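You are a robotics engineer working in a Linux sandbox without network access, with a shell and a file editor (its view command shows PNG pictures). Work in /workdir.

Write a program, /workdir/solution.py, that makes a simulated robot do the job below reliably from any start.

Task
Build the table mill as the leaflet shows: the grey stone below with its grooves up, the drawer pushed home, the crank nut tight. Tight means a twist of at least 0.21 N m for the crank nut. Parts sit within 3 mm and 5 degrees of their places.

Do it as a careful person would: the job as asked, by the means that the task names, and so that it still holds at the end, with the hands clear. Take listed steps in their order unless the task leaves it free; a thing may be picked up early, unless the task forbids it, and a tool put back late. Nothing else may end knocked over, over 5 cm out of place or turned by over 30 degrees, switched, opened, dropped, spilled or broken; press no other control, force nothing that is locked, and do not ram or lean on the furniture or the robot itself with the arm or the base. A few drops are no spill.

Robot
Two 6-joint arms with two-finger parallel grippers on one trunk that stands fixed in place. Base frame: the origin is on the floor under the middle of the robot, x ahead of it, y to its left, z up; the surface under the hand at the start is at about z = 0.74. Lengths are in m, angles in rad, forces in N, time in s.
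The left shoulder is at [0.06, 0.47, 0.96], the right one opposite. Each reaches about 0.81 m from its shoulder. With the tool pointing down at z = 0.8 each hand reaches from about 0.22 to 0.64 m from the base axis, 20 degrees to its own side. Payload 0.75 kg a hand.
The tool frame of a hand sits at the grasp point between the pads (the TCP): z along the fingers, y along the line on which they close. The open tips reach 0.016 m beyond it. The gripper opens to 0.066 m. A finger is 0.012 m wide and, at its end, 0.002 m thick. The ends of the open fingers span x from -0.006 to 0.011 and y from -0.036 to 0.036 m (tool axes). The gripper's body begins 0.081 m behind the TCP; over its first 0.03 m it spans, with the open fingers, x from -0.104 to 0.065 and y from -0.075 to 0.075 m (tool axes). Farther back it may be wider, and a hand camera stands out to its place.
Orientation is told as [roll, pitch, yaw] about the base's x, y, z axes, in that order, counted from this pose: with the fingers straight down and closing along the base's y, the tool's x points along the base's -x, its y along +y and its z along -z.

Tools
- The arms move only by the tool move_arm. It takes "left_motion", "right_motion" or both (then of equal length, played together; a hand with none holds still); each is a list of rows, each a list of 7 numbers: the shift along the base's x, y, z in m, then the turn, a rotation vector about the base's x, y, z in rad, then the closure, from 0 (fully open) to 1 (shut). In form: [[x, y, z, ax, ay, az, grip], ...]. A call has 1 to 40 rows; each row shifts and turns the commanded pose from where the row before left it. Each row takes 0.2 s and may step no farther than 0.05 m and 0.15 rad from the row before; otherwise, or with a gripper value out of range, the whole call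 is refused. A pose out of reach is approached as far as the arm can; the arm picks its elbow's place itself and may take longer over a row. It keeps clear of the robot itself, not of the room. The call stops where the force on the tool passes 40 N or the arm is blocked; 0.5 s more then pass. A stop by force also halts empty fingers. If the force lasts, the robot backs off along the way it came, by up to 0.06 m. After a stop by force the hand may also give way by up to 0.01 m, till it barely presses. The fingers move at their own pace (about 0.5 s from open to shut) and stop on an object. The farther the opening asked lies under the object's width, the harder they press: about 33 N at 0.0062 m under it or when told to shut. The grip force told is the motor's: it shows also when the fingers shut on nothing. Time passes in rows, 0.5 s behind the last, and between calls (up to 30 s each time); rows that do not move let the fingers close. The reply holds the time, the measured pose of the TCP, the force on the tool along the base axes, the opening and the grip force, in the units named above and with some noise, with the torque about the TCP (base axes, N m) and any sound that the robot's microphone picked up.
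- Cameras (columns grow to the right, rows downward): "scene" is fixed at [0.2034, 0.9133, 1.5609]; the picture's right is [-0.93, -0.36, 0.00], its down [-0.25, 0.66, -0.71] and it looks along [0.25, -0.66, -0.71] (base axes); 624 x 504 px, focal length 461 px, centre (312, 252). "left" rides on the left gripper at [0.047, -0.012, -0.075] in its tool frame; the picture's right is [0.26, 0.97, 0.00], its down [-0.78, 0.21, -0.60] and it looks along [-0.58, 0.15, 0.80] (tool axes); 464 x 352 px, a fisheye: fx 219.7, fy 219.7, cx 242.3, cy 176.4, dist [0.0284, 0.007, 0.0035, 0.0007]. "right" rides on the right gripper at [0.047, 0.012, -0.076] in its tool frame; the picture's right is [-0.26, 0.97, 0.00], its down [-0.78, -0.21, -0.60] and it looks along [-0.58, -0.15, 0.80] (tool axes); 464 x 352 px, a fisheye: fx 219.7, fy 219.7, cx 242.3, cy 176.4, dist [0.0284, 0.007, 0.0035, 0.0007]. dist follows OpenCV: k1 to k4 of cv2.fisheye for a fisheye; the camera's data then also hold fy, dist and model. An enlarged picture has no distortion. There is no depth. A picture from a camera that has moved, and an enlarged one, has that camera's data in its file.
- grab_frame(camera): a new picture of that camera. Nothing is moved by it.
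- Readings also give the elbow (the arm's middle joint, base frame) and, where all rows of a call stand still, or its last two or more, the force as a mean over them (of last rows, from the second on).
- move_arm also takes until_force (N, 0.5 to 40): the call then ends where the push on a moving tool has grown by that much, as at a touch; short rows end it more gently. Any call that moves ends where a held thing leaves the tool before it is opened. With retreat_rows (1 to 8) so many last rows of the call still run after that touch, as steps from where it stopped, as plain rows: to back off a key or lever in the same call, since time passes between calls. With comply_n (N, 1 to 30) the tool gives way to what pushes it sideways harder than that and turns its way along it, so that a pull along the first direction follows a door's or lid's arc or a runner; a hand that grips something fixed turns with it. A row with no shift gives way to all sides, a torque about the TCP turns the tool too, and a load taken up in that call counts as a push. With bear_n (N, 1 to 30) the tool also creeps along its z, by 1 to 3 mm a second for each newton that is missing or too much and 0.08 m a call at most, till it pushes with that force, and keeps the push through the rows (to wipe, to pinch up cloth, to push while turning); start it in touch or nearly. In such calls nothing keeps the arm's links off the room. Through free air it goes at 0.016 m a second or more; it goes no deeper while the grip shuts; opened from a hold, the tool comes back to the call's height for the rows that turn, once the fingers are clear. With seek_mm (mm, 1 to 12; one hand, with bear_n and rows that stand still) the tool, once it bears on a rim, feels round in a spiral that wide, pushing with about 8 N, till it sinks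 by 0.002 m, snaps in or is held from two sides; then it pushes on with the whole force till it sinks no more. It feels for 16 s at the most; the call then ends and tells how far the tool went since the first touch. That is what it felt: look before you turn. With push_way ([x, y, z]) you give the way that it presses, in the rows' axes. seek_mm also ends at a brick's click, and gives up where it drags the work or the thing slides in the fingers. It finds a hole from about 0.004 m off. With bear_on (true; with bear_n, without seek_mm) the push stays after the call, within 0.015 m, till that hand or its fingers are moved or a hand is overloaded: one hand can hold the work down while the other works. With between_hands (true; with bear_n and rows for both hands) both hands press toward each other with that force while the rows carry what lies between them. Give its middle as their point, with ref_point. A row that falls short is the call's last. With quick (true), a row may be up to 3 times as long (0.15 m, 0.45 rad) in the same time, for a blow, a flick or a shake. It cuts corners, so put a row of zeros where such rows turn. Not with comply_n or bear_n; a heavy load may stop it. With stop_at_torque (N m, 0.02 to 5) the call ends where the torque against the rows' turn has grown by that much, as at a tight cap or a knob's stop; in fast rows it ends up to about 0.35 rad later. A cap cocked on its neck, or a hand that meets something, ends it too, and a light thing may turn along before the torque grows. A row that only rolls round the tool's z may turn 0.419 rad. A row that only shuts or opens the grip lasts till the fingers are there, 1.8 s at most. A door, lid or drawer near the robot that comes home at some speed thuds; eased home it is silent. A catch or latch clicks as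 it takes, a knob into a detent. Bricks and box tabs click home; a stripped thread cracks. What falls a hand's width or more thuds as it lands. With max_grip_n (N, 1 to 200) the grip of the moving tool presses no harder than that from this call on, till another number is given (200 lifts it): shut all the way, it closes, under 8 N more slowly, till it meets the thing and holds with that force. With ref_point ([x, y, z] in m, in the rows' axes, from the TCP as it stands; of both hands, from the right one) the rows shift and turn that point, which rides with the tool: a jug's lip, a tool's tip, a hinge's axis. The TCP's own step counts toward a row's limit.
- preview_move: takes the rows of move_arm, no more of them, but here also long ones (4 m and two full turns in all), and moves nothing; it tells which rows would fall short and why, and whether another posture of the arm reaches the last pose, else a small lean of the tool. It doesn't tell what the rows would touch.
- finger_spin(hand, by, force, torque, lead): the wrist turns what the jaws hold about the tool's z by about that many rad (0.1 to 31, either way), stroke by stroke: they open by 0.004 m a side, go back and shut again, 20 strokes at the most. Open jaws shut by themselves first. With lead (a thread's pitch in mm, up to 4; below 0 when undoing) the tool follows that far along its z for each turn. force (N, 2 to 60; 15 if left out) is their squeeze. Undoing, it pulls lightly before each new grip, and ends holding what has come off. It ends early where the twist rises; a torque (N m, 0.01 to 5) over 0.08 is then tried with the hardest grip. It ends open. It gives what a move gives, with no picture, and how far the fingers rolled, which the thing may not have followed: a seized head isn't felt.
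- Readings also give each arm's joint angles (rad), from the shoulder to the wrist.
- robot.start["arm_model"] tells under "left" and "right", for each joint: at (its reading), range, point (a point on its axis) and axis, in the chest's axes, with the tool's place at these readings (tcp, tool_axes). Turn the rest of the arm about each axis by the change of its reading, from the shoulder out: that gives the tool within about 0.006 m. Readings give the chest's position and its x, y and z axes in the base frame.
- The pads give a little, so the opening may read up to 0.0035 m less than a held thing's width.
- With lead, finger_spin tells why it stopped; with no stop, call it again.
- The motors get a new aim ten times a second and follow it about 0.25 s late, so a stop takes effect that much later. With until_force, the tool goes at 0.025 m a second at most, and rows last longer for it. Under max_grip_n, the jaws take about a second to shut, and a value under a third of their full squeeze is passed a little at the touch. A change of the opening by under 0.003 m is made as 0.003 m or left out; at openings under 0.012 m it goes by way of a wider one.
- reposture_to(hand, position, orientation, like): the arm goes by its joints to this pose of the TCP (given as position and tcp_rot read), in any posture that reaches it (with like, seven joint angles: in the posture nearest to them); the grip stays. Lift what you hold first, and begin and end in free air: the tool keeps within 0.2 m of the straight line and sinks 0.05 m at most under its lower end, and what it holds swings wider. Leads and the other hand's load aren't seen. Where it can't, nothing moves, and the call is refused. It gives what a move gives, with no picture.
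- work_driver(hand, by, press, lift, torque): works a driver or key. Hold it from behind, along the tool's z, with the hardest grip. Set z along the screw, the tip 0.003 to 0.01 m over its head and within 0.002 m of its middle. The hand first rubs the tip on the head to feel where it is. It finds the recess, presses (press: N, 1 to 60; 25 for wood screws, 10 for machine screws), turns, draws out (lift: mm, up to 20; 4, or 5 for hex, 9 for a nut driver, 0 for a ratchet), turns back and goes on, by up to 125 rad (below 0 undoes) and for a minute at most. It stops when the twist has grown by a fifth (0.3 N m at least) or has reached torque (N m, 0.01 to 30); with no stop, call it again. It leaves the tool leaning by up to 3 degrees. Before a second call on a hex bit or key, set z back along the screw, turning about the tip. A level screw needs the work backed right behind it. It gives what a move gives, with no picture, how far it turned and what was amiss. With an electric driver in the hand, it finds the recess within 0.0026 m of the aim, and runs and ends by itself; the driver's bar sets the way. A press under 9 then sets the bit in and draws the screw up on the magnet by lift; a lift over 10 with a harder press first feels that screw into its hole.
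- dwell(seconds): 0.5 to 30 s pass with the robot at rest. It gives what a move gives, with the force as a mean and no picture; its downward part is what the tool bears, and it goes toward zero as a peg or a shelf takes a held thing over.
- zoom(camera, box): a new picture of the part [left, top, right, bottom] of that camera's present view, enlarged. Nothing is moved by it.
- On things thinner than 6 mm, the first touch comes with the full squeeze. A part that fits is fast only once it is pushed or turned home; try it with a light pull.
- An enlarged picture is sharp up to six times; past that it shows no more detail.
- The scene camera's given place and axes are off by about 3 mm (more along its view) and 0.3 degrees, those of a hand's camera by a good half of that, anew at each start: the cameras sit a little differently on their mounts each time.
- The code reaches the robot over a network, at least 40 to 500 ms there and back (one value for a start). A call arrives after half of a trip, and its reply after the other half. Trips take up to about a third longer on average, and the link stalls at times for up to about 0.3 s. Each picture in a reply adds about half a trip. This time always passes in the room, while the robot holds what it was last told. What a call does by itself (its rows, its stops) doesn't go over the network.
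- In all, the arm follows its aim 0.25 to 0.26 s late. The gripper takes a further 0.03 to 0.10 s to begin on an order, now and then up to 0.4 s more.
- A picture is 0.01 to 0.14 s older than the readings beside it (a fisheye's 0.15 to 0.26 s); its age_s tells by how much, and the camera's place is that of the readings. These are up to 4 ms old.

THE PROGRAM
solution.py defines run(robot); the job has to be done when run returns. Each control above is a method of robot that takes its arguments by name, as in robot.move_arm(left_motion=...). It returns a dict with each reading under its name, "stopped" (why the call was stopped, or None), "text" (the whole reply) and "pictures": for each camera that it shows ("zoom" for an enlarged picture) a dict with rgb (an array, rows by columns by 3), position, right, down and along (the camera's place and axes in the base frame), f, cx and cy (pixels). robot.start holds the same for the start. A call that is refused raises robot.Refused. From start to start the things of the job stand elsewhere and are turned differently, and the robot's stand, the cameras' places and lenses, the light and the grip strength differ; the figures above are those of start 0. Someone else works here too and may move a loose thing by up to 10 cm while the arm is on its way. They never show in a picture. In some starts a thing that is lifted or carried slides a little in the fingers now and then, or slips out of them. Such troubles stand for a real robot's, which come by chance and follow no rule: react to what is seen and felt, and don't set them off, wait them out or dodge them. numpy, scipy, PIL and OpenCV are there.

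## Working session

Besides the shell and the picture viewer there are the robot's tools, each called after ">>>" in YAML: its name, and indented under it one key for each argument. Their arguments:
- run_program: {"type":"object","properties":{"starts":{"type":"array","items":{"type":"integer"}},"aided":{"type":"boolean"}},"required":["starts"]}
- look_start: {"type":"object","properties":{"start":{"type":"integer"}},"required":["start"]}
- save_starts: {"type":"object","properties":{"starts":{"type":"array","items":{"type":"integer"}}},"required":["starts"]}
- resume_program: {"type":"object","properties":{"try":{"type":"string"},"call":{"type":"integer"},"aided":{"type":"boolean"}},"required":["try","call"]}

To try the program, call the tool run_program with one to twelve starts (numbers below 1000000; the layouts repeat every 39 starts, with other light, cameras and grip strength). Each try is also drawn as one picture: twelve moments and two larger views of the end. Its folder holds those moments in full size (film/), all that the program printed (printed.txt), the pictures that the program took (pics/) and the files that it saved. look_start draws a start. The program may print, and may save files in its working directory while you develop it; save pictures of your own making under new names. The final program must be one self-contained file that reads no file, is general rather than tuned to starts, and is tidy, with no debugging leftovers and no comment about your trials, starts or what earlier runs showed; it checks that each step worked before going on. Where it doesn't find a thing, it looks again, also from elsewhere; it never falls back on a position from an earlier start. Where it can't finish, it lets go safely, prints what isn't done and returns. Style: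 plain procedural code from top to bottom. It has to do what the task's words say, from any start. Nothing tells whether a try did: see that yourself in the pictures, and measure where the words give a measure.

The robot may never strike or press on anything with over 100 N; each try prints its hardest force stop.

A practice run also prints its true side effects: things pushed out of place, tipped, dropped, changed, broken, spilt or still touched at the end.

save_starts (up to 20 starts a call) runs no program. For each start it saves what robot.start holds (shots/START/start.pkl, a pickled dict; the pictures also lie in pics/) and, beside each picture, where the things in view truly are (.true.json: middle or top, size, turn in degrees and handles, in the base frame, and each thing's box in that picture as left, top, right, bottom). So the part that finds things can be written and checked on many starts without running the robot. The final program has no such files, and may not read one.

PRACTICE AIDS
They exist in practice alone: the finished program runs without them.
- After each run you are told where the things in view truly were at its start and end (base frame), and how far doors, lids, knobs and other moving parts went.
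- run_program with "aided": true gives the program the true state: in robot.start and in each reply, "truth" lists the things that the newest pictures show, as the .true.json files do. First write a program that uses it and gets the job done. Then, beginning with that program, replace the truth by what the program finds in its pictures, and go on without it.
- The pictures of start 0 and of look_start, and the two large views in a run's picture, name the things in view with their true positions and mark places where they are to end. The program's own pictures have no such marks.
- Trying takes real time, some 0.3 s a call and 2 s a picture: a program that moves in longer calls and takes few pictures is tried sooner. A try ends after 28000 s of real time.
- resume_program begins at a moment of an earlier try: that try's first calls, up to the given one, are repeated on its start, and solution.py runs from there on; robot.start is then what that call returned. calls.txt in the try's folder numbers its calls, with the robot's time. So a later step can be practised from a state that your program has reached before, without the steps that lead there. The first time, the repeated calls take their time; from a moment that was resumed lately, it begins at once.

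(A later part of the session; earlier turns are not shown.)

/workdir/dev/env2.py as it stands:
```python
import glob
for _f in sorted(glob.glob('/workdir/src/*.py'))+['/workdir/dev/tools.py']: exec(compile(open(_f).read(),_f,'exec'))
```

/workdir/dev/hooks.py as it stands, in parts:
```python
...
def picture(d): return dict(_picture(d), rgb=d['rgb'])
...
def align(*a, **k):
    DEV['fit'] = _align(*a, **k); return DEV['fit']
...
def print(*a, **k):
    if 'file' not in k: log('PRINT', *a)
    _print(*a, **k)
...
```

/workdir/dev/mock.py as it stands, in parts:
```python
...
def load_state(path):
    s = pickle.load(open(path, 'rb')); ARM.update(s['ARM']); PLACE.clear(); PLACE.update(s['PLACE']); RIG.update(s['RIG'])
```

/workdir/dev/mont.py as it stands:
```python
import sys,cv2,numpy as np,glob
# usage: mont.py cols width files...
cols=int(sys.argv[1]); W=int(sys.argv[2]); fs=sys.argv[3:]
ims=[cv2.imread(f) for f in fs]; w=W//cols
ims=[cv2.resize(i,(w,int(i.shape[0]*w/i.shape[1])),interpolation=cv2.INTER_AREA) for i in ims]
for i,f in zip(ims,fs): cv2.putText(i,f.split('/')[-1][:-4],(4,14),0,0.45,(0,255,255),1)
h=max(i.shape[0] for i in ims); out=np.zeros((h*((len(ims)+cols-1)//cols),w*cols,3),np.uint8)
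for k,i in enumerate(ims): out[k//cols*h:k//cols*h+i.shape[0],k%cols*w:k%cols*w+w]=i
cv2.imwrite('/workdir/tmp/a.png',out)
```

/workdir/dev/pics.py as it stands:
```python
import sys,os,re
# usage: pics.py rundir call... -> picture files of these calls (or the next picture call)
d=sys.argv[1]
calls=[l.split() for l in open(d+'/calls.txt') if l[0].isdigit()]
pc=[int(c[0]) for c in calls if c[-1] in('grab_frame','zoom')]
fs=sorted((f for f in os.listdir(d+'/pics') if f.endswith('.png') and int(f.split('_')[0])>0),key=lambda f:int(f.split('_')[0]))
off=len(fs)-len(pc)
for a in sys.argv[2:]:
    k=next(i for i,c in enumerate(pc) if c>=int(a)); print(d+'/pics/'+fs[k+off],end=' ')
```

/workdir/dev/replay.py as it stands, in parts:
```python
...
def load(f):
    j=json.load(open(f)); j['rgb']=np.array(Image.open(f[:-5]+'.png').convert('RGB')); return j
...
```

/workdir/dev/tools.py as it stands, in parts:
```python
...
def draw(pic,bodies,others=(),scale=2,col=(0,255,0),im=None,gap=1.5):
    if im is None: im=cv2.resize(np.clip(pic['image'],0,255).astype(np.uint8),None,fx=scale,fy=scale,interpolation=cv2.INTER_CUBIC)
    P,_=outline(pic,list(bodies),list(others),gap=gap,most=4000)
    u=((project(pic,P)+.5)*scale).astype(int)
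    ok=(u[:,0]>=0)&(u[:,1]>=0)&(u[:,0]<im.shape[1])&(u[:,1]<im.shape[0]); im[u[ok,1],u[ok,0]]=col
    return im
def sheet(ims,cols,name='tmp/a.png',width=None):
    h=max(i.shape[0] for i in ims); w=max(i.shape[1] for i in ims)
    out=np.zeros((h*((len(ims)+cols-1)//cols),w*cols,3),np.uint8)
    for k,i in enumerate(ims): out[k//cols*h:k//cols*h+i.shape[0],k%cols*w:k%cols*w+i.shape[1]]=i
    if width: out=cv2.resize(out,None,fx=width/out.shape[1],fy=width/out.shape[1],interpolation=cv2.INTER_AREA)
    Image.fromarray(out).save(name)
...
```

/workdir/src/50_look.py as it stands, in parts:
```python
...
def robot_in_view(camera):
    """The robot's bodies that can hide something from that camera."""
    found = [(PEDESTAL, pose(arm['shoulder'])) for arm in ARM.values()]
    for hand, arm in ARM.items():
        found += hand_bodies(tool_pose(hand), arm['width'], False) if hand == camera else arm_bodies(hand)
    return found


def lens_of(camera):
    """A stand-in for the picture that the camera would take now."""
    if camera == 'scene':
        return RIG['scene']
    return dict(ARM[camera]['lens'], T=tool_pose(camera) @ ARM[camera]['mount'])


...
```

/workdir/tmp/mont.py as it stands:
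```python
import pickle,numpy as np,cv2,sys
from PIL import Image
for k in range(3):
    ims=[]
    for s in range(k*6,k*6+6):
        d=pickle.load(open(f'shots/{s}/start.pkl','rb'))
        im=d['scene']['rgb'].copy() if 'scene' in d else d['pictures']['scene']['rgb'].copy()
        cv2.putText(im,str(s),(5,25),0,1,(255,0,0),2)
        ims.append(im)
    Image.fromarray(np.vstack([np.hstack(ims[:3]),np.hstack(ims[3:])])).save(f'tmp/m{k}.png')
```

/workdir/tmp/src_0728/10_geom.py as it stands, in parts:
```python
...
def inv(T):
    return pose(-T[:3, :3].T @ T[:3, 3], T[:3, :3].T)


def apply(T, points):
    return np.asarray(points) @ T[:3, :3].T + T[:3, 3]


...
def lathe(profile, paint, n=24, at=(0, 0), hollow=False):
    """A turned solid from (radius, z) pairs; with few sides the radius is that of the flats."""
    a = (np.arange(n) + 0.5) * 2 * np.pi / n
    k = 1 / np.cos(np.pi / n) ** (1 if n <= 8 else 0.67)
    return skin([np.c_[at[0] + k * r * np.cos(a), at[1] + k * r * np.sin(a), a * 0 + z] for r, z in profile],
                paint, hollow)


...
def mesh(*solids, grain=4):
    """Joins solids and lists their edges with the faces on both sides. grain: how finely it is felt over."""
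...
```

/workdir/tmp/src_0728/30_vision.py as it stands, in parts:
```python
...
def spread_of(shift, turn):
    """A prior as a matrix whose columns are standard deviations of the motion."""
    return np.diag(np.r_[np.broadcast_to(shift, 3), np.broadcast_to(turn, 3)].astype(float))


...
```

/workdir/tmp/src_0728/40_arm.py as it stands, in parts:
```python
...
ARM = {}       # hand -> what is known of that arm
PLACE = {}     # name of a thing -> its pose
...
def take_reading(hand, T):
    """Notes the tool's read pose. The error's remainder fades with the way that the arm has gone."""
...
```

```bash
cd /workdir && sed -n '790,935p' runs/037_start31/log.txt | cut -c1-200 | grep -v calibrate
```

```text
[857 1205 254]   measure leg2 True score 0.74 l:0.71/180 r:0.77/103 s:0.79/79 moved [0.1 -0.4 0.1 0.4 -1 0.8]
[857 1205 254]   OFF leg2 [1.9 -1.7 30.7 7.4 4.3] yaw 0.8 left
[859 1208 254]   settle (2) left [0.8 0.4 -0.8 -1.8 5.7 -5.3]
[861 1210 254]   slide (2) left left 1.1 [-0.5 -0.5 -1.2 0.3 13.7 -12.6] [1.5 1 2.8]
[864 1213 254]   settle (3) left [0.3 -0.3 0 0.9 5.4 -11.1]
[866 1216 254]   slide (2) left left 0.2 [0.1 -0.3 -0.2 -1 1.8 -8.2] [-6.8 1 3]
[869 1216 255]   measure leg2 True score 0.71 l:0.70/181 r:0.71/85 s:0.75/50 moved [-0.1 0.4 0 1.4 0.8 -10]
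[869 1216 255]   OFF leg2 [0.2 0 6.4 5.7 -2.5] yaw -0.1 left
[870 1218 255]   slide (1) left left -1.5 [0.9 -0.8 1.4 -3.5 0.8 3.6] [-8.9 1.7 2.1]
[871 1219 255]   settle (1) left [0.3 0.1 -1 0.2 1.9 3.7]
[874 1219 255]   measure leg2 True score 0.73 l:0.70/181 r:0.72/77 s:0.84/47 moved [-0.2 0.4 0 13.4 6.9 8.5]
[874 1219 255]   OFF leg2 [0.2 0.1 0.3 14.5 5.3] yaw 0.3 left
[876 1222 255]   relax (2) left [-3.9 2.7 3.1]
[877 1223 255]   set_opening (1) left 26.8 -> 26.7
[878 1224 255]   REPLY None ['heard: thud']
[881 1228 255]   slide (4) left left -0.2 [0 0.3 -0.7 -1.9 -23.1 23.3] [7.5 -1 -3.4]
[883 1231 255]   slide (2) left left -1.2 [-0.2 -0.7 -1.1 -1 -18.8 21] [10.2 -2 -3]
[886 1231 257]   measure leg2 False score 0.05 l:0.04/129 r:0.10/88 s:0.02/119 moved [0 0 0 0 0 0]
[886 1231 258]   OFF leg2 [0.1 -2 0 15.1 -1.7] yaw 0.1 free
[886 1231 258]   ! Setback the leg is not where it should be
[886 1231 258]  ! Setback the leg is not where it should be
[886 1231 258] PRINT Trying anew: the leg is not where it should be.
[886 1231 258] > take_stock
[887 1241 258]  travel (1) left [-2 -2.6 -4.3 32.8 -6.9 2.3]
[888 1246 258]  travel (1) right [-12.2 1.6 -0.8 -11 43.9 72.2]
[889 1246 259]  check_base 0.67/700 [0.2 -0.2 -1.8]
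[897 1246 259]  measure leg3 True score 0.70 s:0.71/126 s:0.70/105 moved [0 0 0 -0.2 2.2 0]
[897 1246 259]  measure leg4 True score 0.71 s:0.70/83 s:0.74/57 moved [0.1 0.1 0 0.8 -0.3 0]
[897 1246 259]  measure frame True score 0.78 s:0.79/300 s:0.77/300 s:0.77/300 s:0.81/300 moved [0.2 -0.1 -0.1 -0.1 0 0.2]
[897 1246 259]  measure hopper True score 0.75 s:0.74/300 s:0.78/300 s:0.75/300 s:0.73/300 moved [0.1 0 0 0.1 0.2 0.3]
[897 1246 259]  measure crank True score 0.63 s:0.62/182 s:0.63/151 s:0.60/131 s:0.68/80 moved [0.1 0.1 0.1 1.5 -2.9 -1.3]
[897 1246 260]  measure lid True score 0.82 s:0.81/252 s:0.82/214 s:0.84/177 s:0.77/149 moved [0.2 -0.2 -0.2 -0.2 -0.2 0.2]
[897 1246 260]  measure nut True score 0.74 s:0.79/84 s:0.75/70 s:0.71/58 s:0.63/49 moved [0.2 -0.1 -0.1 -0.3 0.1 -2.2]
[897 1246 263]  finds leg2 False 0.14@[240. 117.] 0.08@[262. 212.] 0.08@[263. 246.] 0.07@[266. 176.] 0.07@[709. 587.]
[899 1259 265]  finds leg2 False 0.13@[718. 288.] 0.10@[714. 322.] 0.09@[555. 374.] 0.06@[690. 289.] 0.06@[676. 243.]
[899 1259 267] > mount leg2
[902 1259 268]  measure leg3 True score 0.45 s:0.45/229 moved [-2.2 -39 5 4.4 1.3 0]
[902 1259 268]  all_in_place (3) True
[902 1259 269]  plan_fetching (0) leg2 8.4 left tilt 10 camz 0.12 w 16.1 at [10 5.8 79]
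[902 1259 269]  > take leg2 0.045
[903 1267 269]   travel (1) left [-0.4 -2 3 8 -6.5 1.6]
[905 1267 269]   measure leg2 True score 0.70 l:0.69/148 s:0.71/217 moved [0.5 -0.5 -0.7 9.1 -20.6 1.8]
[906 1268 269]   settle (1) left [0.7 -2.1 3 4.2 0.1 2]
[908 1271 269]   slide (2) left left 0.0 [-0.3 0.4 0 9.2 19.8 5] [-2.1 1.7 2.5]
[909 1271 269]   measure leg2 True score 0.67 l:0.67/162 moved [0.3 0.3 0 -0.8 0.5 -1.2]
[910 1272 269]   settle (1) left [0.8 0 -0.8 7.2 16.2 3.9]
[913 1276 269]   slide (3) left left -0.0 [1 0.2 0.1 7.7 14.8 6.9] [-14 4.8 2.5]
[913 1276 269]   settle (0) left [1 0.2 0.1 7.7 14.8 6.9]
[914 1277 269]   set_opening (1) left 0.0 -> 15.8
[921 1286 269]   slide (7) left left -1.8 [-0.5 0.3 -1.8 -9.4 -11.6 -8.1] [-9 3.6 -1.1]
[923 1286 269]   measure leg2 True score 0.72 l:0.68/154 s:0.76/171 moved [-0.5 0.7 -0.4 4.5 -12.9 2.5]
[923 1286 269]  > set_down left 0.015 0.015 0
[924 1296 270]   travel (1) left [3.8 3.7 2 -20.8 -15.8 13.3]
[928 1301 272]   measure leg2 True score 0.54 l:0.37/163 r:0.71/96 s:0.68/91 moved [0.2 1.3 0.3 -4.2 4.9 6]
[928 1301 272]   OFF leg2 [-5 -3.7 43.9 25.5 8] yaw -0.3 left
[930 1306 273]   settle (2) left [-0.3 -2.4 0.4 -0.2 -6.8 -5.7]
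[931 1307 273]   slide (1) left left 0.9 [0.2 1.7 -1.4 2.4 -0.8 -3.5] [-5.5 1.7 2.8]
[934 1307 275]   measure leg2 True score 0.52 l:0.33/165 r:0.72/88 s:0.70/76 moved [0.2 0.3 -0.1 -1.8 3.4 2.6]
[934 1307 275]   OFF leg2 [0.7 -3.5 29.7 -1.3 3.8] yaw 0.5 left
[936 1312 275]   settle (2) left [1.3 -0.6 2.6 2.1 -9.1 -1.4]
[938 1314 275]   slide (2) left left -0.2 [0 -0.5 0.3 5.2 -2.4 -5.1] [-3.4 0.6 3.3]
[938 1314 275]   settle (0) left [0 -0.5 -0.7 5.2 -2.4 -5.1]
[942 1319 275]   slide (4) left left 9.1 [-2.7 0.6 -9.2 31.1 33.8 -10] [1.4 0.3 11.3]
[945 1319 277]   measure leg2 True score 0.51 l:0.42/163 r:0.62/80 s:0.60/74 moved [0 -0.7 -0.3 19.7 5.2 7.9]
[945 1319 277]   OFF leg2 [2.9 -1 15.4 -27.9 -19.2] yaw 1.1 left
[947 1324 277]   relax (2) left [4.1 -0.5 -2.7]
[949 1327 277]   slide (2) left left 0.2 [-1.9 -1.4 -0.6 -1.4 9 -4.6] [9.6 -0.1 -6.3]
[952 1327 279]   measure leg2 True score 0.51 l:0.37/161 r:0.68/90 s:0.59/83 moved [0 0.5 0.5 -4.8 1.4 1.1]
[952 1327 279]   OFF leg2 [2.6 -0.5 30.9 -8.4 -6.1] yaw 0.4 left
[953 1331 279]   settle (1) left [0.8 -0.8 -2 2.9 7.9 -7.6]
[955 1333 279]   slide (2) left left 1.2 [0.1 -0.3 -1.1 4 17.2 -0.8] [-7.9 0 3.6]
[955 1333 279]   settle (0) left [0.1 -0.3 -2.1 4 17.2 -0.8]
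[958 1337 279]   slide (3) left left -0.5 [0.7 -0.4 0.5 6.6 15.2 1.7] [-10.1 1.7 4.3]
[961 1337 281]   measure leg2 True score 0.56 l:0.46/164 r:0.63/74 s:0.67/95 moved [0.1 -1 -0.6 9.2 -3.4 1.4]
[961 1337 281]   OFF leg2 [-0.8 0.1 5.3 -8.3 -20.4] yaw -0.1 left
[962 1340 281]   slide (1) left left -0.8 [1.3 -0.9 1.1 -2.8 20.2 -0.6] [-8.4 1.3 4.5]
[963 1341 281]   settle (1) left [0.6 0.4 -1.1 -1.2 -2.6 12.6]
[966 1341 283]   measure leg2 True score 0.56 l:0.46/159 r:0.57/74 s:0.68/124 moved [-0.1 0.1 0.2 26.2 16.3 -0.7]
[966 1341 283]   OFF leg2 [-1.1 0.8 0.8 36.7 -4.7] yaw -0.8 left
[969 1347 283]   settle (3) left [0.4 1.5 -1.2 13.9 4.2 -0.6]
[972 1347 285]   measure leg2 True score 0.54 l:0.44/159 r:0.59/75 s:0.66/105 moved [-0.1 0.2 -0.1 29.4 13.8 0.2]
[972 1347 285]   OFF leg2 [-0.8 -0.2 0.7 20.9 -4.9] yaw 0.0 left
[974 1352 285]   relax (2) left [-6 1.9 6.5]
[975 1354 285]   set_opening (1) left 26.8 -> 26.7
[978 1357 285]   slide (3) left left -0.2 [-1.3 0.2 -0.7 -6.7 -25.8 13.5] [9.5 -1.8 -5.6]
[980 1360 285]   slide (2) left left -0.1 [-0.7 -0.1 -0.3 -5.9 -25.2 12.3] [8.8 -0.4 -5.6]
[983 1360 287]   measure leg2 True score 0.57 l:0.42/122 r:0.67/72 s:0.68/108 moved [0.3 3.9 0.3 -31.9 7.1 -4.7]
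[983 1360 287]   OFF leg2 [-2.2 -1.1 0.3 -5.3 20.7] yaw -0.5 free
[984 1360 287]  check_base 0.66/680 [-0.4 -0.2 -1.3]
[984 1360 287] > mount leg3
[986 1360 287]  all_in_place (2) True
[986 1360 291]  plan_fetching (0) leg3 7.3 right tilt 7 camz 0.12 w 16.4 at [-0.9 3.3 101.6]
[986 1360 291]  > take leg3 0.045
[987 1374 292]   travel (1) right [-4.6 3.6 -11 16.8 -12.4 -1.9]
[989 1374 294]   measure leg3 True score 0.68 r:0.75/96 s:0.65/235 moved [2.2 39.6 -4.8 -3.4 -0.6 0]
[990 1377 294]   set_opening (1) right 30.4 -> 30.0
[992 1380 294]   slide (2) right left 1.1 [0.7 -0.1 1 8.7 -13.8 6.3] [-6.8 -3.7 -0.2]
[993 1381 294]   slide (1) right left -1.9 [-1.9 -0.7 -1.8 19 -21.5 12.7] [-1.4 -1.8 -4.8]
[993 1381 294]   ! Setback the leg has moved
[993 1381 294]  ! Setback the leg has moved
[993 1381 294] PRINT Trying anew: the leg has moved.
[993 1381 294] > take_stock
[996 1385 294]  slide (3) left left -0.9 [-0.3 -0.5 -0.9 1.3 0.6 -3.3] [9.8 -0.6 -5.5]
[997 1393 295]  travel (1) left [-1.5 -3.8 -3.9 34.8 -7.1 10.9]
[998 1397 295]  travel (1) right [-2.5 -1.8 4 -21.8 0.5 20.8]
[999 1397 295]  check_base 0.65/700 [0.4 0.2 1.5]
[1007 1397 295]  measure leg3 True score 0.70 s:0.70/127 s:0.69/105 moved [0 -0.2 0 -1 -0.2 0]
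[1007 1397 295]  measure leg4 True score 0.72 s:0.69/84 s:0.75/57 moved [0 0.1 0 0.7 0.2 0]
[1007 1397 296]  measure frame True score 0.79 s:0.77/300 s:0.77/300 s:0.79/300 s:0.81/300 moved [0.1 -0.1 0 0 -0.2 0.1]
[1007 1397 296]  measure hopper True score 0.75 s:0.74/300 s:0.78/300 s:0.75/300 s:0.73/300 moved [0 0 0 0 0.1 -0.2]
[1007 1397 296]  measure crank True score 0.62 s:0.60/187 s:0.62/154 s:0.61/128 s:0.69/78 moved [0 0.1 0.1 0.1 0 -0.4]
[1007 1397 296]  measure lid True score 0.82 s:0.81/252 s:0.81/213 s:0.84/177 s:0.77/149 moved [0.1 -0.2 -0.1 -0.1 -0.1 -0.3]
[1007 1397 296]  measure nut True score 0.75 s:0.78/80 s:0.77/70 s:0.74/59 s:0.67/48 moved [0.1 -0.1 -0.1 -0.5 -1.6 2.4]
[1007 1397 296] > mount leg3
[1009 1397 297]  all_in_place (2) True
[1009 1397 301]  plan_fetching (0) leg3 6.9 right tilt 7 camz 0.12 w 16.4 at [-0.9 3.3 101.6]
[1009 1397 301]  > take leg3 0.045
```

```bash
cd /workdir && cat runs/037_start23/printed.txt; n=$(grep -n "> mount hopper" runs/037_start23/log.txt | head -1 | cut -d: -f1); sed -n "$n,+75p" runs/037_start23/log.txt | cut -c1-200; grep -i -A3 hopper shots/23/pics/*scene.true.json | head -40
```

```text
Trying anew: the left arm stopped in row 4 (left hand): the held thing left the tool.
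Trying anew: the right hand missed the hopper.
Trying anew: the right hand missed the hopper.
Trying anew: the right hand missed the hopper.
Trying anew: the right hand missed the hopper.
Trying anew: the right hand missed the hopper.
Trying anew: the right hand missed the hopper.
Trying anew: the right hand missed the hopper.
Trying anew: the right hand missed the hopper.
Trying anew: the right hand missed the hopper.
Not done: hopper, crank, lid, nut.
[1080 1463 257] > mount hopper
[1082 1463 257]  all_in_place (2) True
[1082 1463 259]  plan_fetching (0) hopper 9.0 right tilt 51 camz -0.78 w 43.9 at [-9.9 0 3.2]
[1082 1463 259]  > take hopper 0.045
[1083 1471 259]   travel (1) right [6.4 -9.3 -2.8 -8.4 -0.3 -30.9]
[1084 1471 259]   calibrate right True score 0.81/73 [0.8 -0.3 0.6 -0.5 -0.7 -1.6] r [0.7 -0.2 0.5 -0.3 -0.3 -0.9]
[1085 1471 261]   measure hopper True score 0.62 r:0.51/300 s:0.78/234 moved [1.1 -1.8 -0.9 -0.1 -0.6 0.5]
[1086 1475 261]   settle (1) right [-0.5 1 0.8 -3.1 -0.6 -2.4]
[1088 1478 261]   slide (2) right left -0.1 [0.3 0.1 0.5 -2.7 2.9 6.7] [-9 -7.1 4.5]
[1089 1478 261]   calibrate right True score 0.83/33 [0.2 -0.1 0.5 -0.2 -0.2 0.2] r [0.5 -0.2 0.7 -0.3 -0.3 -0.3]
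[1089 1478 262]   measure hopper True score 0.48 r:0.48/300 moved [-0.8 -0.2 0.3 -0.4 0.1 -5.7]
[1089 1478 262]   settle (0) right [1.1 0.9 -1.3 -1.9 2.4 3.2]
[1092 1482 262]   slide (3) right left -0.9 [-0.6 1.1 1.1 -2.3 6.1 7.2] [-10.4 -8.6 5.9]
[1095 1486 262]   settle (3) right [0 -0.9 0.2 0.9 7.3 2.2]
[1096 1487 262]   set_opening (1) right 0.0 -> 49.0
[1097 1489 262]   set_opening (1) right 56.0 -> 56.0
[1100 1492 262]   slide (3) right left 0.2 [-0.3 -0.5 -0.1 10.4 -16.6 1.1] [10.9 8.4 -6.3]
[1102 1496 262]   slide (2) right left 0.1 [-0.6 -0.2 -0.6 7.3 -20 0.8] [9.1 7.9 -6.2]
[1102 1496 262]   ! Setback the right hand missed the hopper
[1102 1496 262]  ! Setback the right hand missed the hopper
[1102 1496 262] PRINT Trying anew: the right hand missed the hopper.
[1102 1496 262] > take_stock
[1103 1501 262]  travel (1) left [-6.9 2.6 0.3 21.7 10.3 -4.6]
[1104 1507 262]  travel (1) right [-4.1 1.5 -14.8 5.1 3.4 39.6]
[1105 1507 262]  check_base 0.68/700 [0 0 -0.2]
[1113 1507 262]  measure crank True score 0.64 s:0.65/184 s:0.62/156 moved [0.4 -1.2 -1.4 -9.4 -2.9 -1.9]
[1113 1507 262]  measure lid True score 0.80 s:0.81/263 s:0.81/223 s:0.76/184 s:0.80/264 moved [0 -0.1 -0.1 0 -0.2 0]
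[1113 1507 263]  measure nut True score 0.70 s:0.74/84 s:0.71/70 s:0.66/60 s:0.55/42 moved [0.1 -0.3 -0.2 -0.3 0.1 -2.6]
[1113 1507 263] > mount hopper
[1115 1507 263]  all_in_place (2) True
[1115 1507 264]  plan_fetching (0) hopper 9.0 right tilt 51 camz -0.78 w 43.9 at [-9.9 0 3.2]
[1115 1507 264]  > take hopper 0.045
[1116 1518 264]   travel (1) right [20.5 -8.9 11.5 11.8 -28.6 -67.6]
[1117 1518 264]   calibrate right True score 0.75/99 [0.4 -0.4 0.4 -1.1 -0.4 -1.2] r [0.3 -0.3 0.4 -0.9 -0.1 -0.9]
[1118 1518 266]   measure hopper True score 0.61 r:0.51/300 s:0.75/240 moved [5.2 0.9 -0.3 -1.4 0 -6.3]
[1119 1523 266]   settle (1) right [0.1 0.5 0.8 -1.2 -1.8 -5.8]
[1121 1526 266]   slide (2) right left -0.0 [0.1 0.2 0.2 -0.3 0.9 -1.3] [-9.4 -6.1 3.4]
[1122 1526 266]   calibrate right True score 0.80/30 [0.4 0 0.6 0 -0.2 0.1] r [0.5 -0.2 0.7 -0.4 -0.2 -0.3]
[1122 1526 267]   measure hopper True score 0.47 r:0.47/300 moved [-0.9 -0.2 0.3 0.4 1.7 -4.8]
[1122 1526 267]   settle (0) right [0.7 1 -1.8 0.2 2.5 -5.1]
[1125 1530 267]   slide (3) right left -0.6 [0.4 1.8 2.1 2 5.4 -4.6] [-11 -8 4]
[1127 1533 267]   settle (2) right [-0.3 -0.4 -1.9 2.7 4.4 2.2]
[1128 1534 267]   set_opening (1) right 0.0 -> 49.0
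[1129 1536 267]   set_opening (1) right 56.0 -> 56.0
[1132 1540 267]   slide (3) right left -0.6 [1 -0.7 0.1 7.1 -16.1 -2.6] [10.4 8.8 -5.8]
[1134 1543 267]   slide (2) right left 0.2 [-0.1 -0.4 0.1 5.3 -19.6 -1.3] [10.5 8 -5.3]
[1134 1543 267]   ! Setback the right hand missed the hopper
[1134 1543 267]  ! Setback the right hand missed the hopper
[1134 1543 267] PRINT Trying anew: the right hand missed the hopper.
[1134 1543 267] > take_stock
[1135 1545 267]  travel (1) left [-1 0.1 6.1 -24.2 -2.1 -0.6]
[1136 1551 267]  travel (1) right [-5.1 2.5 -14.5 6.3 3.3 36.5]
[1137 1551 267]  check_base 0.68/700 [0 0 0.1]
[1145 1551 267]  measure crank True score 0.66 s:0.67/162 s:0.65/138 moved [0.3 -0.9 -1 -4.1 -1.7 1.2]
[1145 1551 267]  measure lid True score 0.80 s:0.80/251 s:0.80/213 s:0.78/175 s:0.79/255 moved [0 -0.1 -0.1 -0.1 0 0.1]
[1145 1551 268]  measure nut True score 0.69 s:0.71/84 s:0.71/71 s:0.65/60 s:0.54/42 moved [0.1 -0.3 -0.2 -0.2 -0.6 0.5]
[1145 1551 268] > mount hopper
[1147 1551 268]  all_in_place (2) True
[1147 1551 269]  plan_fetching (0) hopper 9.7 right tilt 51 camz -0.78 w 43.9 at [-9.9 0 3.2]
[1147 1551 269]  > take hopper 0.045
[1148 1562 269]   travel (1) right [19.3 -10.6 9.7 2.5 -25.7 -67.6]
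[1149 1562 269]   calibrate right True score 0.78/82 [0.6 -0.4 0.3 -1.1 -0.4 -1.4] r [0.5 -0.3 0.3 -1 -0.2 -1.1]
[1150 1562 270]   measure hopper True score 0.62 r:0.53/300 s:0.73/255 moved [3.1 1 -0.3 -1 -1.3 -1.8]
[1151 1566 270]   settle (1) right [0.3 0.6 2.9 0.4 -2.9 -3]
[1153 1569 270]   slide (2) right left -0.1 [0.4 0.1 0.9 1.1 0.7 -0.4] [-9.9 -8.1 5]
[1154 1569 270]   calibrate right True score 0.82/28 [0.2 0.1 0.6 -0.2 0.1 0.4] r [0.4 -0.1 0.7 -0.7 0 -0.1]
[1154 1569 271]   measure hopper True score 0.50 r:0.50/300 moved [-0.7 -0.4 0.4 1.5 -0.8 -3.5]
[1154 1569 271]   settle (0) right [1.4 0.4 -0.9 3.1 -1.2 -2.7]
[1157 1574 271]   slide (3) right left -1.3 [-1.2 0.8 1 3.6 0.9 0] [-12.3 -8.4 5.5]
[1160 1577 271]   settle (3) right [-0.9 -1.3 -2.2 7.2 2.4 7]
[1161 1579 271]   set_opening (1) right 0.0 -> 49.0
[1162 1580 271]   set_opening (1) right 56.0 -> 56.0
[1165 1584 271]   slide (3) right left 0.7 [-0.4 -0.7 0.5 5.2 -15.5 3.9] [11.1 8.8 -6.4]
[1167 1587 271]   slide (2) right left -0.2 [0.1 -1.3 -0.7 4.3 -17.5 -0.6] [10.9 8.5 -6.7]
[1167 1587 271]   ! Setback the right hand missed the hopper
[1167 1587 271]  ! Setback the right hand missed the hopper
{"time_s": 0.0, "things": [{"name": "flour drawer", "centre": [0.3, 0.182, 0.768], "size": [0.052, 0.078, 0.032], "yaw": 54.0, "tilt": 0, "foot_top_z": [0.752, 0.784], "box": [360, 275, 402, 317]}, {"name": "bed stone", "centre": [0.571, 0.351, 0.764], "size": [0.1, 0.1, 0.024], "yaw": -58.0, "tilt": 0, "foot_top_z": [0.752, 0.776], "box": [180, 284, 236, 331]}, {"name": "mill spindle", "centre": [0.35, 0.52, 0.784], "size": [0.01, 0.01, 0.064], "yaw": -90.0, "tilt": 0, "foot_top_z": [0.752, 0.816], "box": [260, 402, 269, 424]}, {"name": "iron rynd", "centre": [0.319, 0.47, 0.759], "size": [0.048, 0.048, 0.014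], "yaw": 80.0, "tilt": 0, "foot_top_z": [0.752, 0.766], "box": [284, 398, 315, 425]}, {"name": "runner stone", "centre": [0.415, 0.335, 0.767], "size": [0.1, 0.1, 0.03], "yaw": -90.0, "tilt": 0, "foot_top_z": [0.752, 0.782], "box": [258, 302, 315, 355]}, {"name": "stone case", "centre": [0.584, 0.532, 0.789], "size": [0.126, 0.126, 0.074], "yaw": 72.0, "tilt": 0, "foot_top_z": [0.752, 0.826], "box": [83, 320, 180, 412]}, {"name": "brass damsel", "centre": [0.375, 0.577, 0.779], "size": [0.019, 0.019, 0.055], "yaw": 128.0, "tilt": 0, "foot_top_z": [0.752, 0.807], "box": [221, 427, 238, 460]}, {"name": "turned leg", "centre": [0.35, -0.165, 0.817], "size": [0.018, 0.018, 0.13], "yaw": -90.0, "tilt": 0, "foot_top_z": [0.752, 0.882], "box": [409, 152, 421, 198]}, {"name": "turned leg", "centre": [0.35, -0.215, 0.817], "size": [0.018, 0.018, 0.13], "yaw": -90.0, "tilt": 0, "foot_top_z": [0.752, 0.882], "box": [417, 142, 428, 188]}, {"name": "turned leg", "centre": [0.35, -0.265, 0.817], "size": [0.018, 0.018, 0.13], "yaw": -90.0, "tilt": 0, "foot_top_z": [0.752, 0.882], "box": [424, 133, 434, 178]}, {"name": "turned leg", "centre": [0.35, -0.315, 0.817], "size": [0.018, 0.018, 0.13], "yaw": -90.0, "tilt": 0, "foot_top_z": [0.752, 0.882], "box": [430, 124, 440, 169]}, {"name": "hopper frame", "centre": [0.484, -0.269, 0.758], "size": [0.158, 0.16, 0.012], "yaw": -109.0, "tilt": 0, "foot_top_z": [0.752, 0.764], "box": [331, 144, 413, 192]}, {"name": "mill hopper", "centre": [0.695, -0.082, 0.778], "size": [0.096, 0.096, 0.072], "yaw": 18.0, "tilt": 69, "foot_top_z": [0.72, 0.835], "box": [244, 144, 285, 198]}, {"name": "hopper lid", "centre": [0.455, -0.075, 0.767], "size": [0.098, 0.098, 0.031], "yaw": -90.0, "tilt": 0, "foot_top_z": [0.752, 0.783], "box": [330, 190, 384, 224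]}, {"name": "crank handle", "centre": [0.282, 0.316, 0.775], "size": [0.105, 0.038, 0.046], "yaw": -77.0, "tilt": 0, "foot_top_z": [0.752, 0.798], "box": [345, 312, 371, 375]}, {"name": "crank nut", "centre": [0.36, 0.025, 0.761], "size": [0.03, 0.026, 0.018], "yaw": -90.0, "tilt": 0, "foot_top_z": [0.752, 0.77], "box": [372, 234, 386, 247]}]}
```

```bash
cd /workdir && ls runs/037_start23/dbg | grep -i "hopper" | head; python3 dev/pics.py runs/037_start23 1084 1085 1089; python3 dev/mont.py 2 1800 runs/037_start23/dbg/1089_hopper_right.jpg $(python3 dev/pics.py runs/037_start23 1085) runs/037_start31/pics/1505_zoom.png $(python3 dev/pics.py runs/037_start23 1084)
```

```text
1089_hopper_right.jpg
1122_hopper_right.jpg
1154_hopper_right.jpg
1187_hopper_right.jpg
1218_hopper_right.jpg
1249_hopper_right.jpg
1280_hopper_right.jpg
1311_hopper_right.jpg
1341_hopper_right.jpg
runs/037_start23/pics/1140_right.png runs/037_start23/pics/1141_zoom.png runs/037_start23/pics/1145_right.png 
```

View /workdir/tmp/a.png

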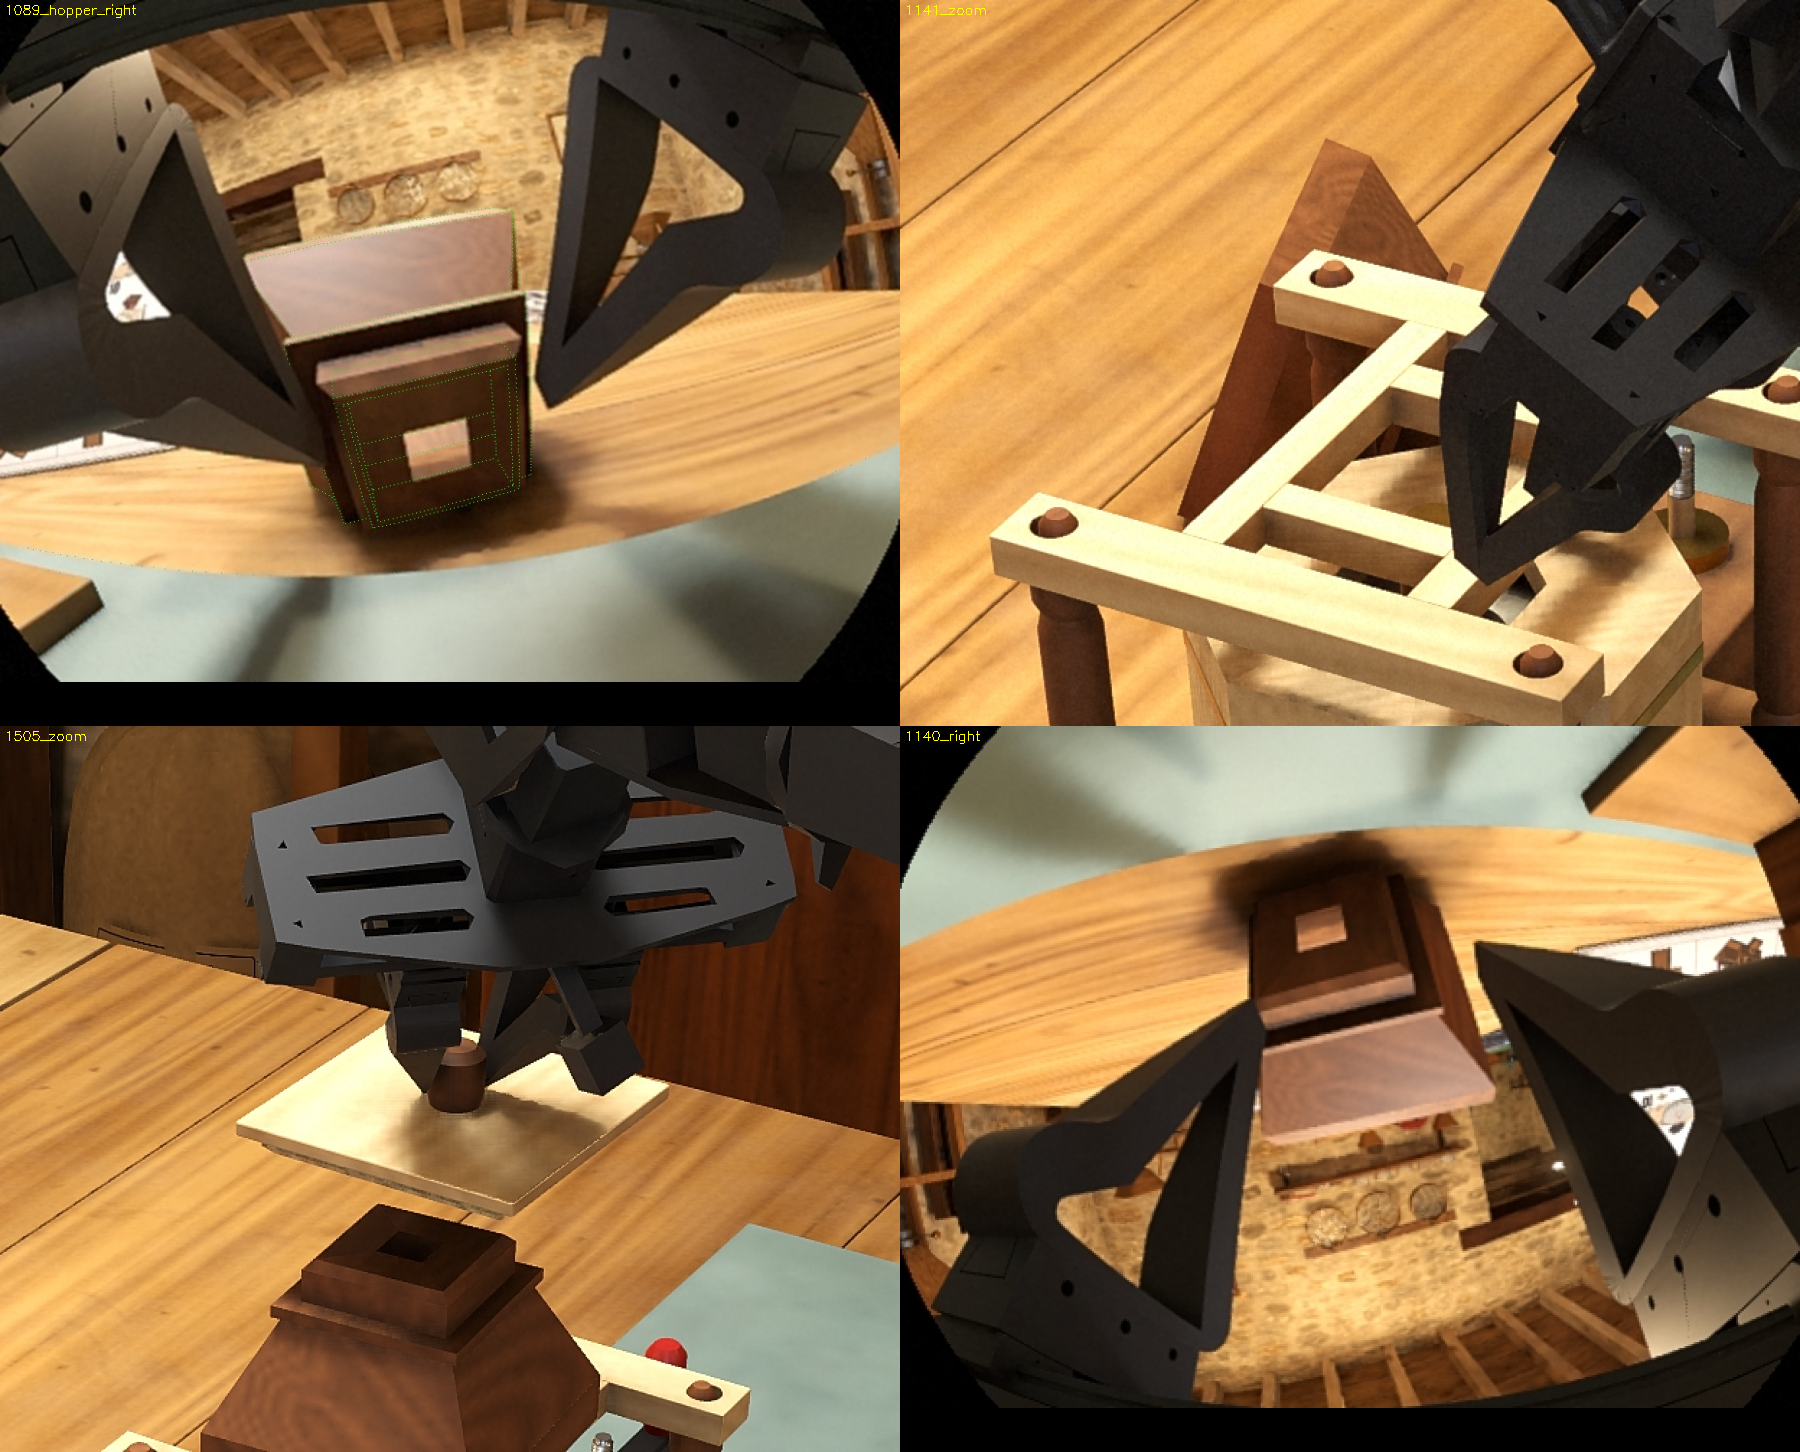

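```bash
cd /workdir && cat dev/tools.py; cat dev/pics.py; ls runs/037_start23/dbg/*.pkl | tr '\n' ' '; grep -n "take hopper" -A14 runs/037_start0/log.txt | cut -c1-150 | head -30
```

```text
import pickle,json,time,sys,os
from PIL import Image
np.set_printoptions(precision=4,suppress=True,linewidth=200)
def draw(pic,bodies,others=(),scale=2,col=(0,255,0),im=None,gap=1.5):
    if im is None: im=cv2.resize(np.clip(pic['image'],0,255).astype(np.uint8),None,fx=scale,fy=scale,interpolation=cv2.INTER_CUBIC)
    P,_=outline(pic,list(bodies),list(others),gap=gap,most=4000)
    u=((project(pic,P)+.5)*scale).astype(int)
    ok=(u[:,0]>=0)&(u[:,1]>=0)&(u[:,0]<im.shape[1])&(u[:,1]<im.shape[0]); im[u[ok,1],u[ok,0]]=col
    return im
def sheet(ims,cols,name='tmp/a.png',width=None):
    h=max(i.shape[0] for i in ims); w=max(i.shape[1] for i in ims)
    out=np.zeros((h*((len(ims)+cols-1)//cols),w*cols,3),np.uint8)
    for k,i in enumerate(ims): out[k//cols*h:k//cols*h+i.shape[0],k%cols*w:k%cols*w+i.shape[1]]=i
    if width: out=cv2.resize(out,None,fx=width/out.shape[1],fy=width/out.shape[1],interpolation=cv2.INTER_AREA)
    Image.fromarray(out).save(name)
def truth(s):
    seen={}
    for c in ['scene','left','right']:
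        for t in json.load(open(f'/workdir/shots/{s%39}/pics/000_{c}.true.json'))['things']: seen[(t['name'],tuple(t['centre']))]=t
    return list(seen.values())
import sys,os,re
# usage: pics.py rundir call... -> picture files of these calls (or the next picture call)
d=sys.argv[1]
calls=[l.split() for l in open(d+'/calls.txt') if l[0].isdigit()]
pc=[int(c[0]) for c in calls if c[-1] in('grab_frame','zoom')]
fs=sorted((f for f in os.listdir(d+'/pics') if f.endswith('.png') and int(f.split('_')[0])>0),key=lambda f:int(f.split('_')[0]))
off=len(fs)-len(pc)
for a in sys.argv[2:]:
    k=next(i for i,c in enumerate(pc) if c>=int(a)); print(d+'/pics/'+fs[k+off],end=' ')
runs/037_start23/dbg/state_1017.pkl runs/037_start23/dbg/state_1044.pkl runs/037_start23/dbg/state_1080.pkl runs/037_start23/dbg/state_1082.pkl runs/037_start23/dbg/state_1102.pkl runs/037_start23/dbg/state_1113.pkl runs/037_start23/dbg/state_1115.pkl runs/037_start23/dbg/state_1134.pkl runs/037_start23/dbg/state_1145.pkl runs/037_start23/dbg/state_1147.pkl runs/037_start23/dbg/state_116.pkl runs/037_start23/dbg/state_1167.pkl runs/037_start23/dbg/state_1178.pkl runs/037_start23/dbg/state_118.pkl runs/037_start23/dbg/state_1180.pkl runs/037_start23/dbg/state_1198.pkl runs/037_start23/dbg/state_1209.pkl runs/037_start23/dbg/state_1211.pkl runs/037_start23/dbg/state_1229.pkl runs/037_start23/dbg/state_1240.pkl runs/037_start23/dbg/state_1242.pkl runs/037_start23/dbg/state_1260.pkl runs/037_start23/dbg/state_1271.pkl runs/037_start23/dbg/state_1273.pkl runs/037_start23/dbg/state_1291.pkl runs/037_start23/dbg/state_1302.pkl runs/037_start23/dbg/state_1304.pkl runs/037_start23/dbg/state_132.pkl runs/037_start23/dbg/state_1321.pkl runs/037_start23/dbg/state_1332.pkl runs/037_start23/dbg/state_1334.pkl runs/037_start23/dbg/state_1353.pkl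 runs/037_start23/dbg/state_143.pkl runs/037_start23/dbg/state_145.pkl runs/037_start23/dbg/state_164.pkl runs/037_start23/dbg/state_193.pkl runs/037_start23/dbg/state_213.pkl runs/037_start23/dbg/state_247.pkl runs/037_start23/dbg/state_249.pkl runs/037_start23/dbg/state_266.pkl runs/037_start23/dbg/state_335.pkl runs/037_start23/dbg/state_337.pkl runs/037_start23/dbg/state_355.pkl runs/037_start23/dbg/state_39.pkl runs/037_start23/dbg/state_408.pkl runs/037_start23/dbg/state_41.pkl runs/037_start23/dbg/state_410.pkl runs/037_start23/dbg/state_431.pkl runs/037_start23/dbg/state_464.pkl runs/037_start23/dbg/state_466.pkl runs/037_start23/dbg/state_484.pkl runs/037_start23/dbg/state_523.pkl runs/037_start23/dbg/state_525.pkl runs/037_start23/dbg/state_543.pkl runs/037_start23/dbg/state_584.pkl runs/037_start23/dbg/state_586.pkl runs/037_start23/dbg/state_59.pkl runs/037_start23/dbg/state_608.pkl runs/037_start23/dbg/state_648.pkl runs/037_start23/dbg/state_650.pkl runs/037_start23/dbg/state_667.pkl runs/037_start23/dbg/state_745.pkl runs/037_start23/dbg/state_747.pkl runs/037_start23/dbg/state_765.pkl runs/037_start23/dbg/state_813.pkl runs/037_start23/dbg/state_833.pkl runs/037_start23/dbg/state_904.pkl runs/037_start23/dbg/state_907.pkl runs/037_start23/dbg/state_92.pkl runs/037_start23/dbg/state_920.pkl runs/037_start23/dbg/state_937.pkl runs/037_start23/dbg/state_996.pkl runs/037_start23/dbg/state_998.pkl 826:[924 1294 211]  > take hopper 0.045
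827-[925 1304 211]   travel (1) right [3.7 -1.4 0.1 -6.2 -5.8 -1]
828-[926 1304 211]   calibrate right True score 0.77/74 [0.8 -0.4 0 -0.7 -1.6 -1.1] r [0.9 -0.4 -0.2 -0.6 -2 -0.8]
829-[926 1304 211]   measure hopper True score 0.68 r:0.68/300 moved [0.4 -0.3 0 0.1 -1.3 -0.5]
830-[927 1306 211]   settle (1) right [-0.6 -0.2 -0.1 -8 -3.5 -1]
831-[929 1309 211]   slide (2) right left -0.4 [-0.3 0.3 0.3 -5.6 -5.9 0.1] [-14.3 -5.7 1.2]
832-[930 1309 211]   calibrate right True score 0.74/45 [0.5 0 0.2 0 -0.7 -0.2] r [1.1 -0.3 0 -0.5 -2 -0.8]
833-[930 1309 211]   measure hopper True score 0.68 r:0.68/300 moved [0 0 0.1 -1.3 -0.3 -0.7]
834-[930 1309 211]   settle (0) right [-0.1 0.5 -1.8 -7.1 -5.9 -2]
835-[933 1313 211]   slide (3) right left 0.6 [-0.9 1.3 -0.6 -9.9 3.9 2] [4.4 1.7 1.4]
836-[935 1315 211]   settle (2) right [0.6 -0.1 0.8 -8.2 1.1 1.9]
837-[936 1316 211]   set_opening (1) right 0.0 -> 3.2
838-[941 1324 211]   slide (5) right left -1.1 [-0.8 1.3 -1.1 14.5 -32.1 -11.9] [-2.8 -0.6 -4.1]
839-[942 1324 211]   calibrate right False score 0.49/9 [0 0 0 0 0 0] r [0.3 -0.1 0 -0.1 -0.6 -0.3]
840-[942 1324 212]   measure hopper True score 0.64 r:0.64/300 moved [0.9 -0.5 -0.2 -12.7 -8.7 -10.6]
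```

```bash
cd /workdir && export OMP_NUM_THREADS=1 OPENBLAS_NUM_THREADS=1; cat runs/037_start23/pics/1145_right.json; cat >> dev/mock.py <<'E'
def load_pic(path):
    d=json.load(open(path[:-4]+'.json')); d=d.get('camera',d) if isinstance(d.get('camera'),dict) else d
    d['rgb']=np.array(Image.open(path).convert('RGB')); p=picture(d); p['image']=d['rgb']; cam=path.split('_')[-1][:-4]
    if cam in ARM:
        take_reading(cam,p['T']@inv(ARM[cam]['told_mount'])); p['T']=lens_of(cam)['T']; p['robot']=robot_in_view(cam)
    return p
E
cat > tmp/h.py <<'E'
exec(open('dev/mock.py').read())
prof=eval(sys.argv[1])
m=mesh(lathe(prof,'walnut',4,hollow=True)); ims=[]
for st,f in (('037_start23/dbg/state_1082','037_start23/pics/1140_right'),('037_start23/dbg/state_1082','037_start23/pics/1145_right'),('037_start0/dbg/state_924','037_start0/pics/'+sys.argv[2])):
    load_state(f'runs/{st}.pkl'); p=load_pic(f'runs/{f}.png'); ARM['right']['width']=.056 if '23' in st else .018; p['robot']=robot_in_view('right')
    T=PLACE['hopper']; fit=align([p],[(m,T)],[],apply(T,m['centre']),spread_of(.004,.03)); print(fit['score'],fit['count'])
    ims.append(draw(p,[(m,fit['motion']@T)],scale=3)[::-1,::-1][300:1000,300:1100])
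sheet(ims,3,width=2000)
E
python3 tmp/h.py "[(22,0),(25,4),(25,14),(32,14),(32,18),(29,18),(48,56),(48,72),(44,72),(44,56),(8,4),(8,0)]" $(basename $(python3 dev/pics.py runs/037_start0 926) .png)
```

```text
{"position": [0.5695, -0.1206, 0.7953], "right": [-0.1041, 0.9759, 0.1918], "down": [0.0952, -0.1821, 0.9787], "along": [0.99, 0.1201, -0.0739], "f": 219.7, "cx": 242.3, "cy": 176.4, "fy": 219.7, "dist": [0.0284, 0.007, 0.0035, 0.0007], "model": "fisheye", "age_s": 0.204}0.7462077413703784 490
0.7215333701092358 574
0.6889501720532908 510
```

View /workdir/tmp/a.png

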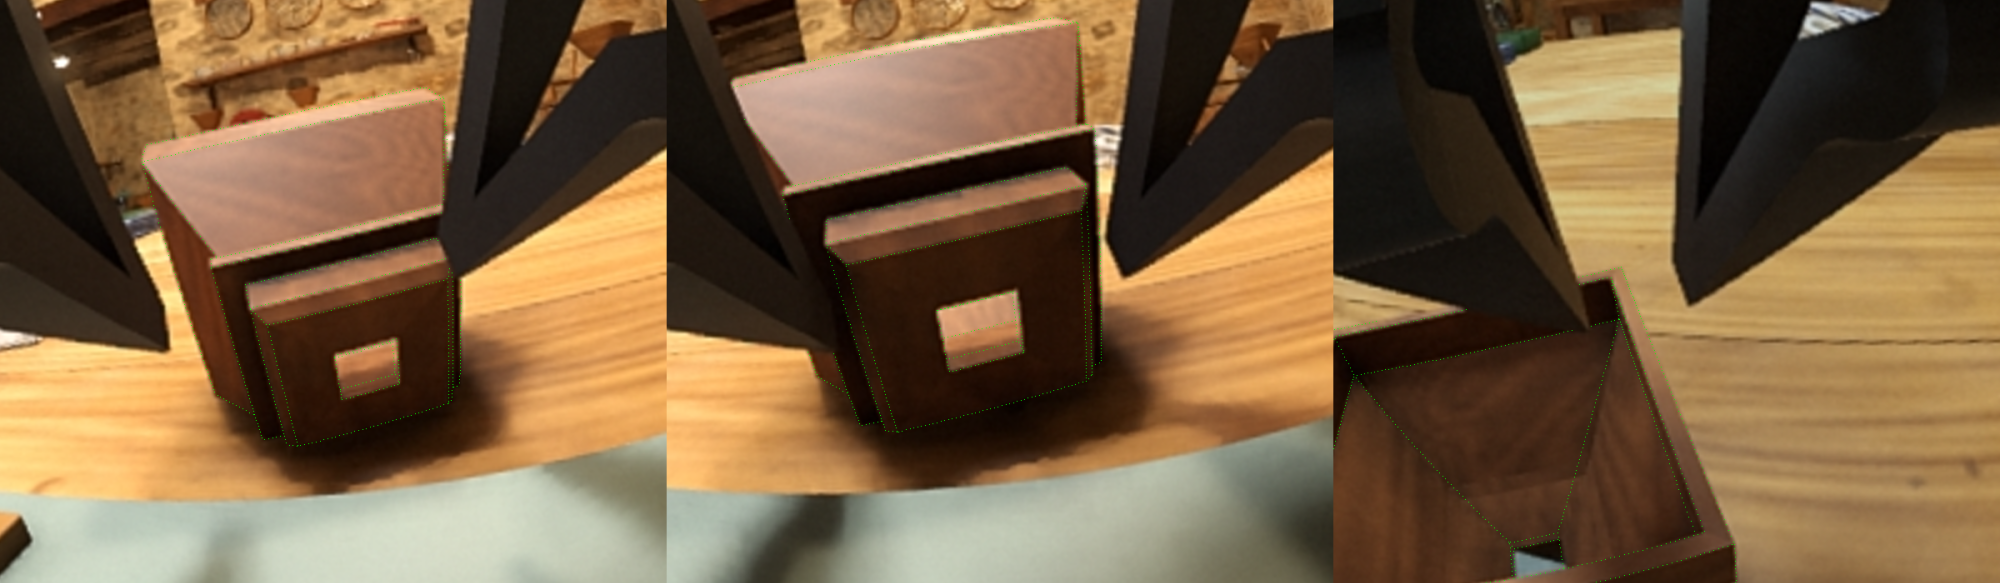

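```bash
cd /workdir && export OMP_NUM_THREADS=1 OPENBLAS_NUM_THREADS=1; P=$(basename $(python3 dev/pics.py runs/037_start0 926) .png); for inner in "(8,8)" "(8,10)" "(8,12)" "(8,14)" "(18,18),(8,10)" "(16,18),(8,8)"; do echo $inner $(python3 tmp/h.py "[(22,0),(25,4),(25,14),(32,14),(32,18),(29,18),(48,56),(48,72),(44,72),(44,56),$inner,(8,0)]" $P); done
```

```text
(8,8) 0.7662125227268667 492 0.7196227448695702 571 0.6793765935276814 510
(8,10) 0.7544080590915231 490 0.7249800752546339 572 0.6722621377426197 522
(8,12) 0.7425405487880345 489 0.7232071648381153 562 0.6613373776802242 527
(8,14) 0.7464159977087411 489 0.7180540133733679 563 0.6564887972849971 526
(18,18),(8,10) 0.7491057541701146 491 0.7184508225060323 572 0.6743804300922285 520
(16,18),(8,8) 0.7665033813590861 490 0.7201255313643461 571 0.6771750220020493 511
```

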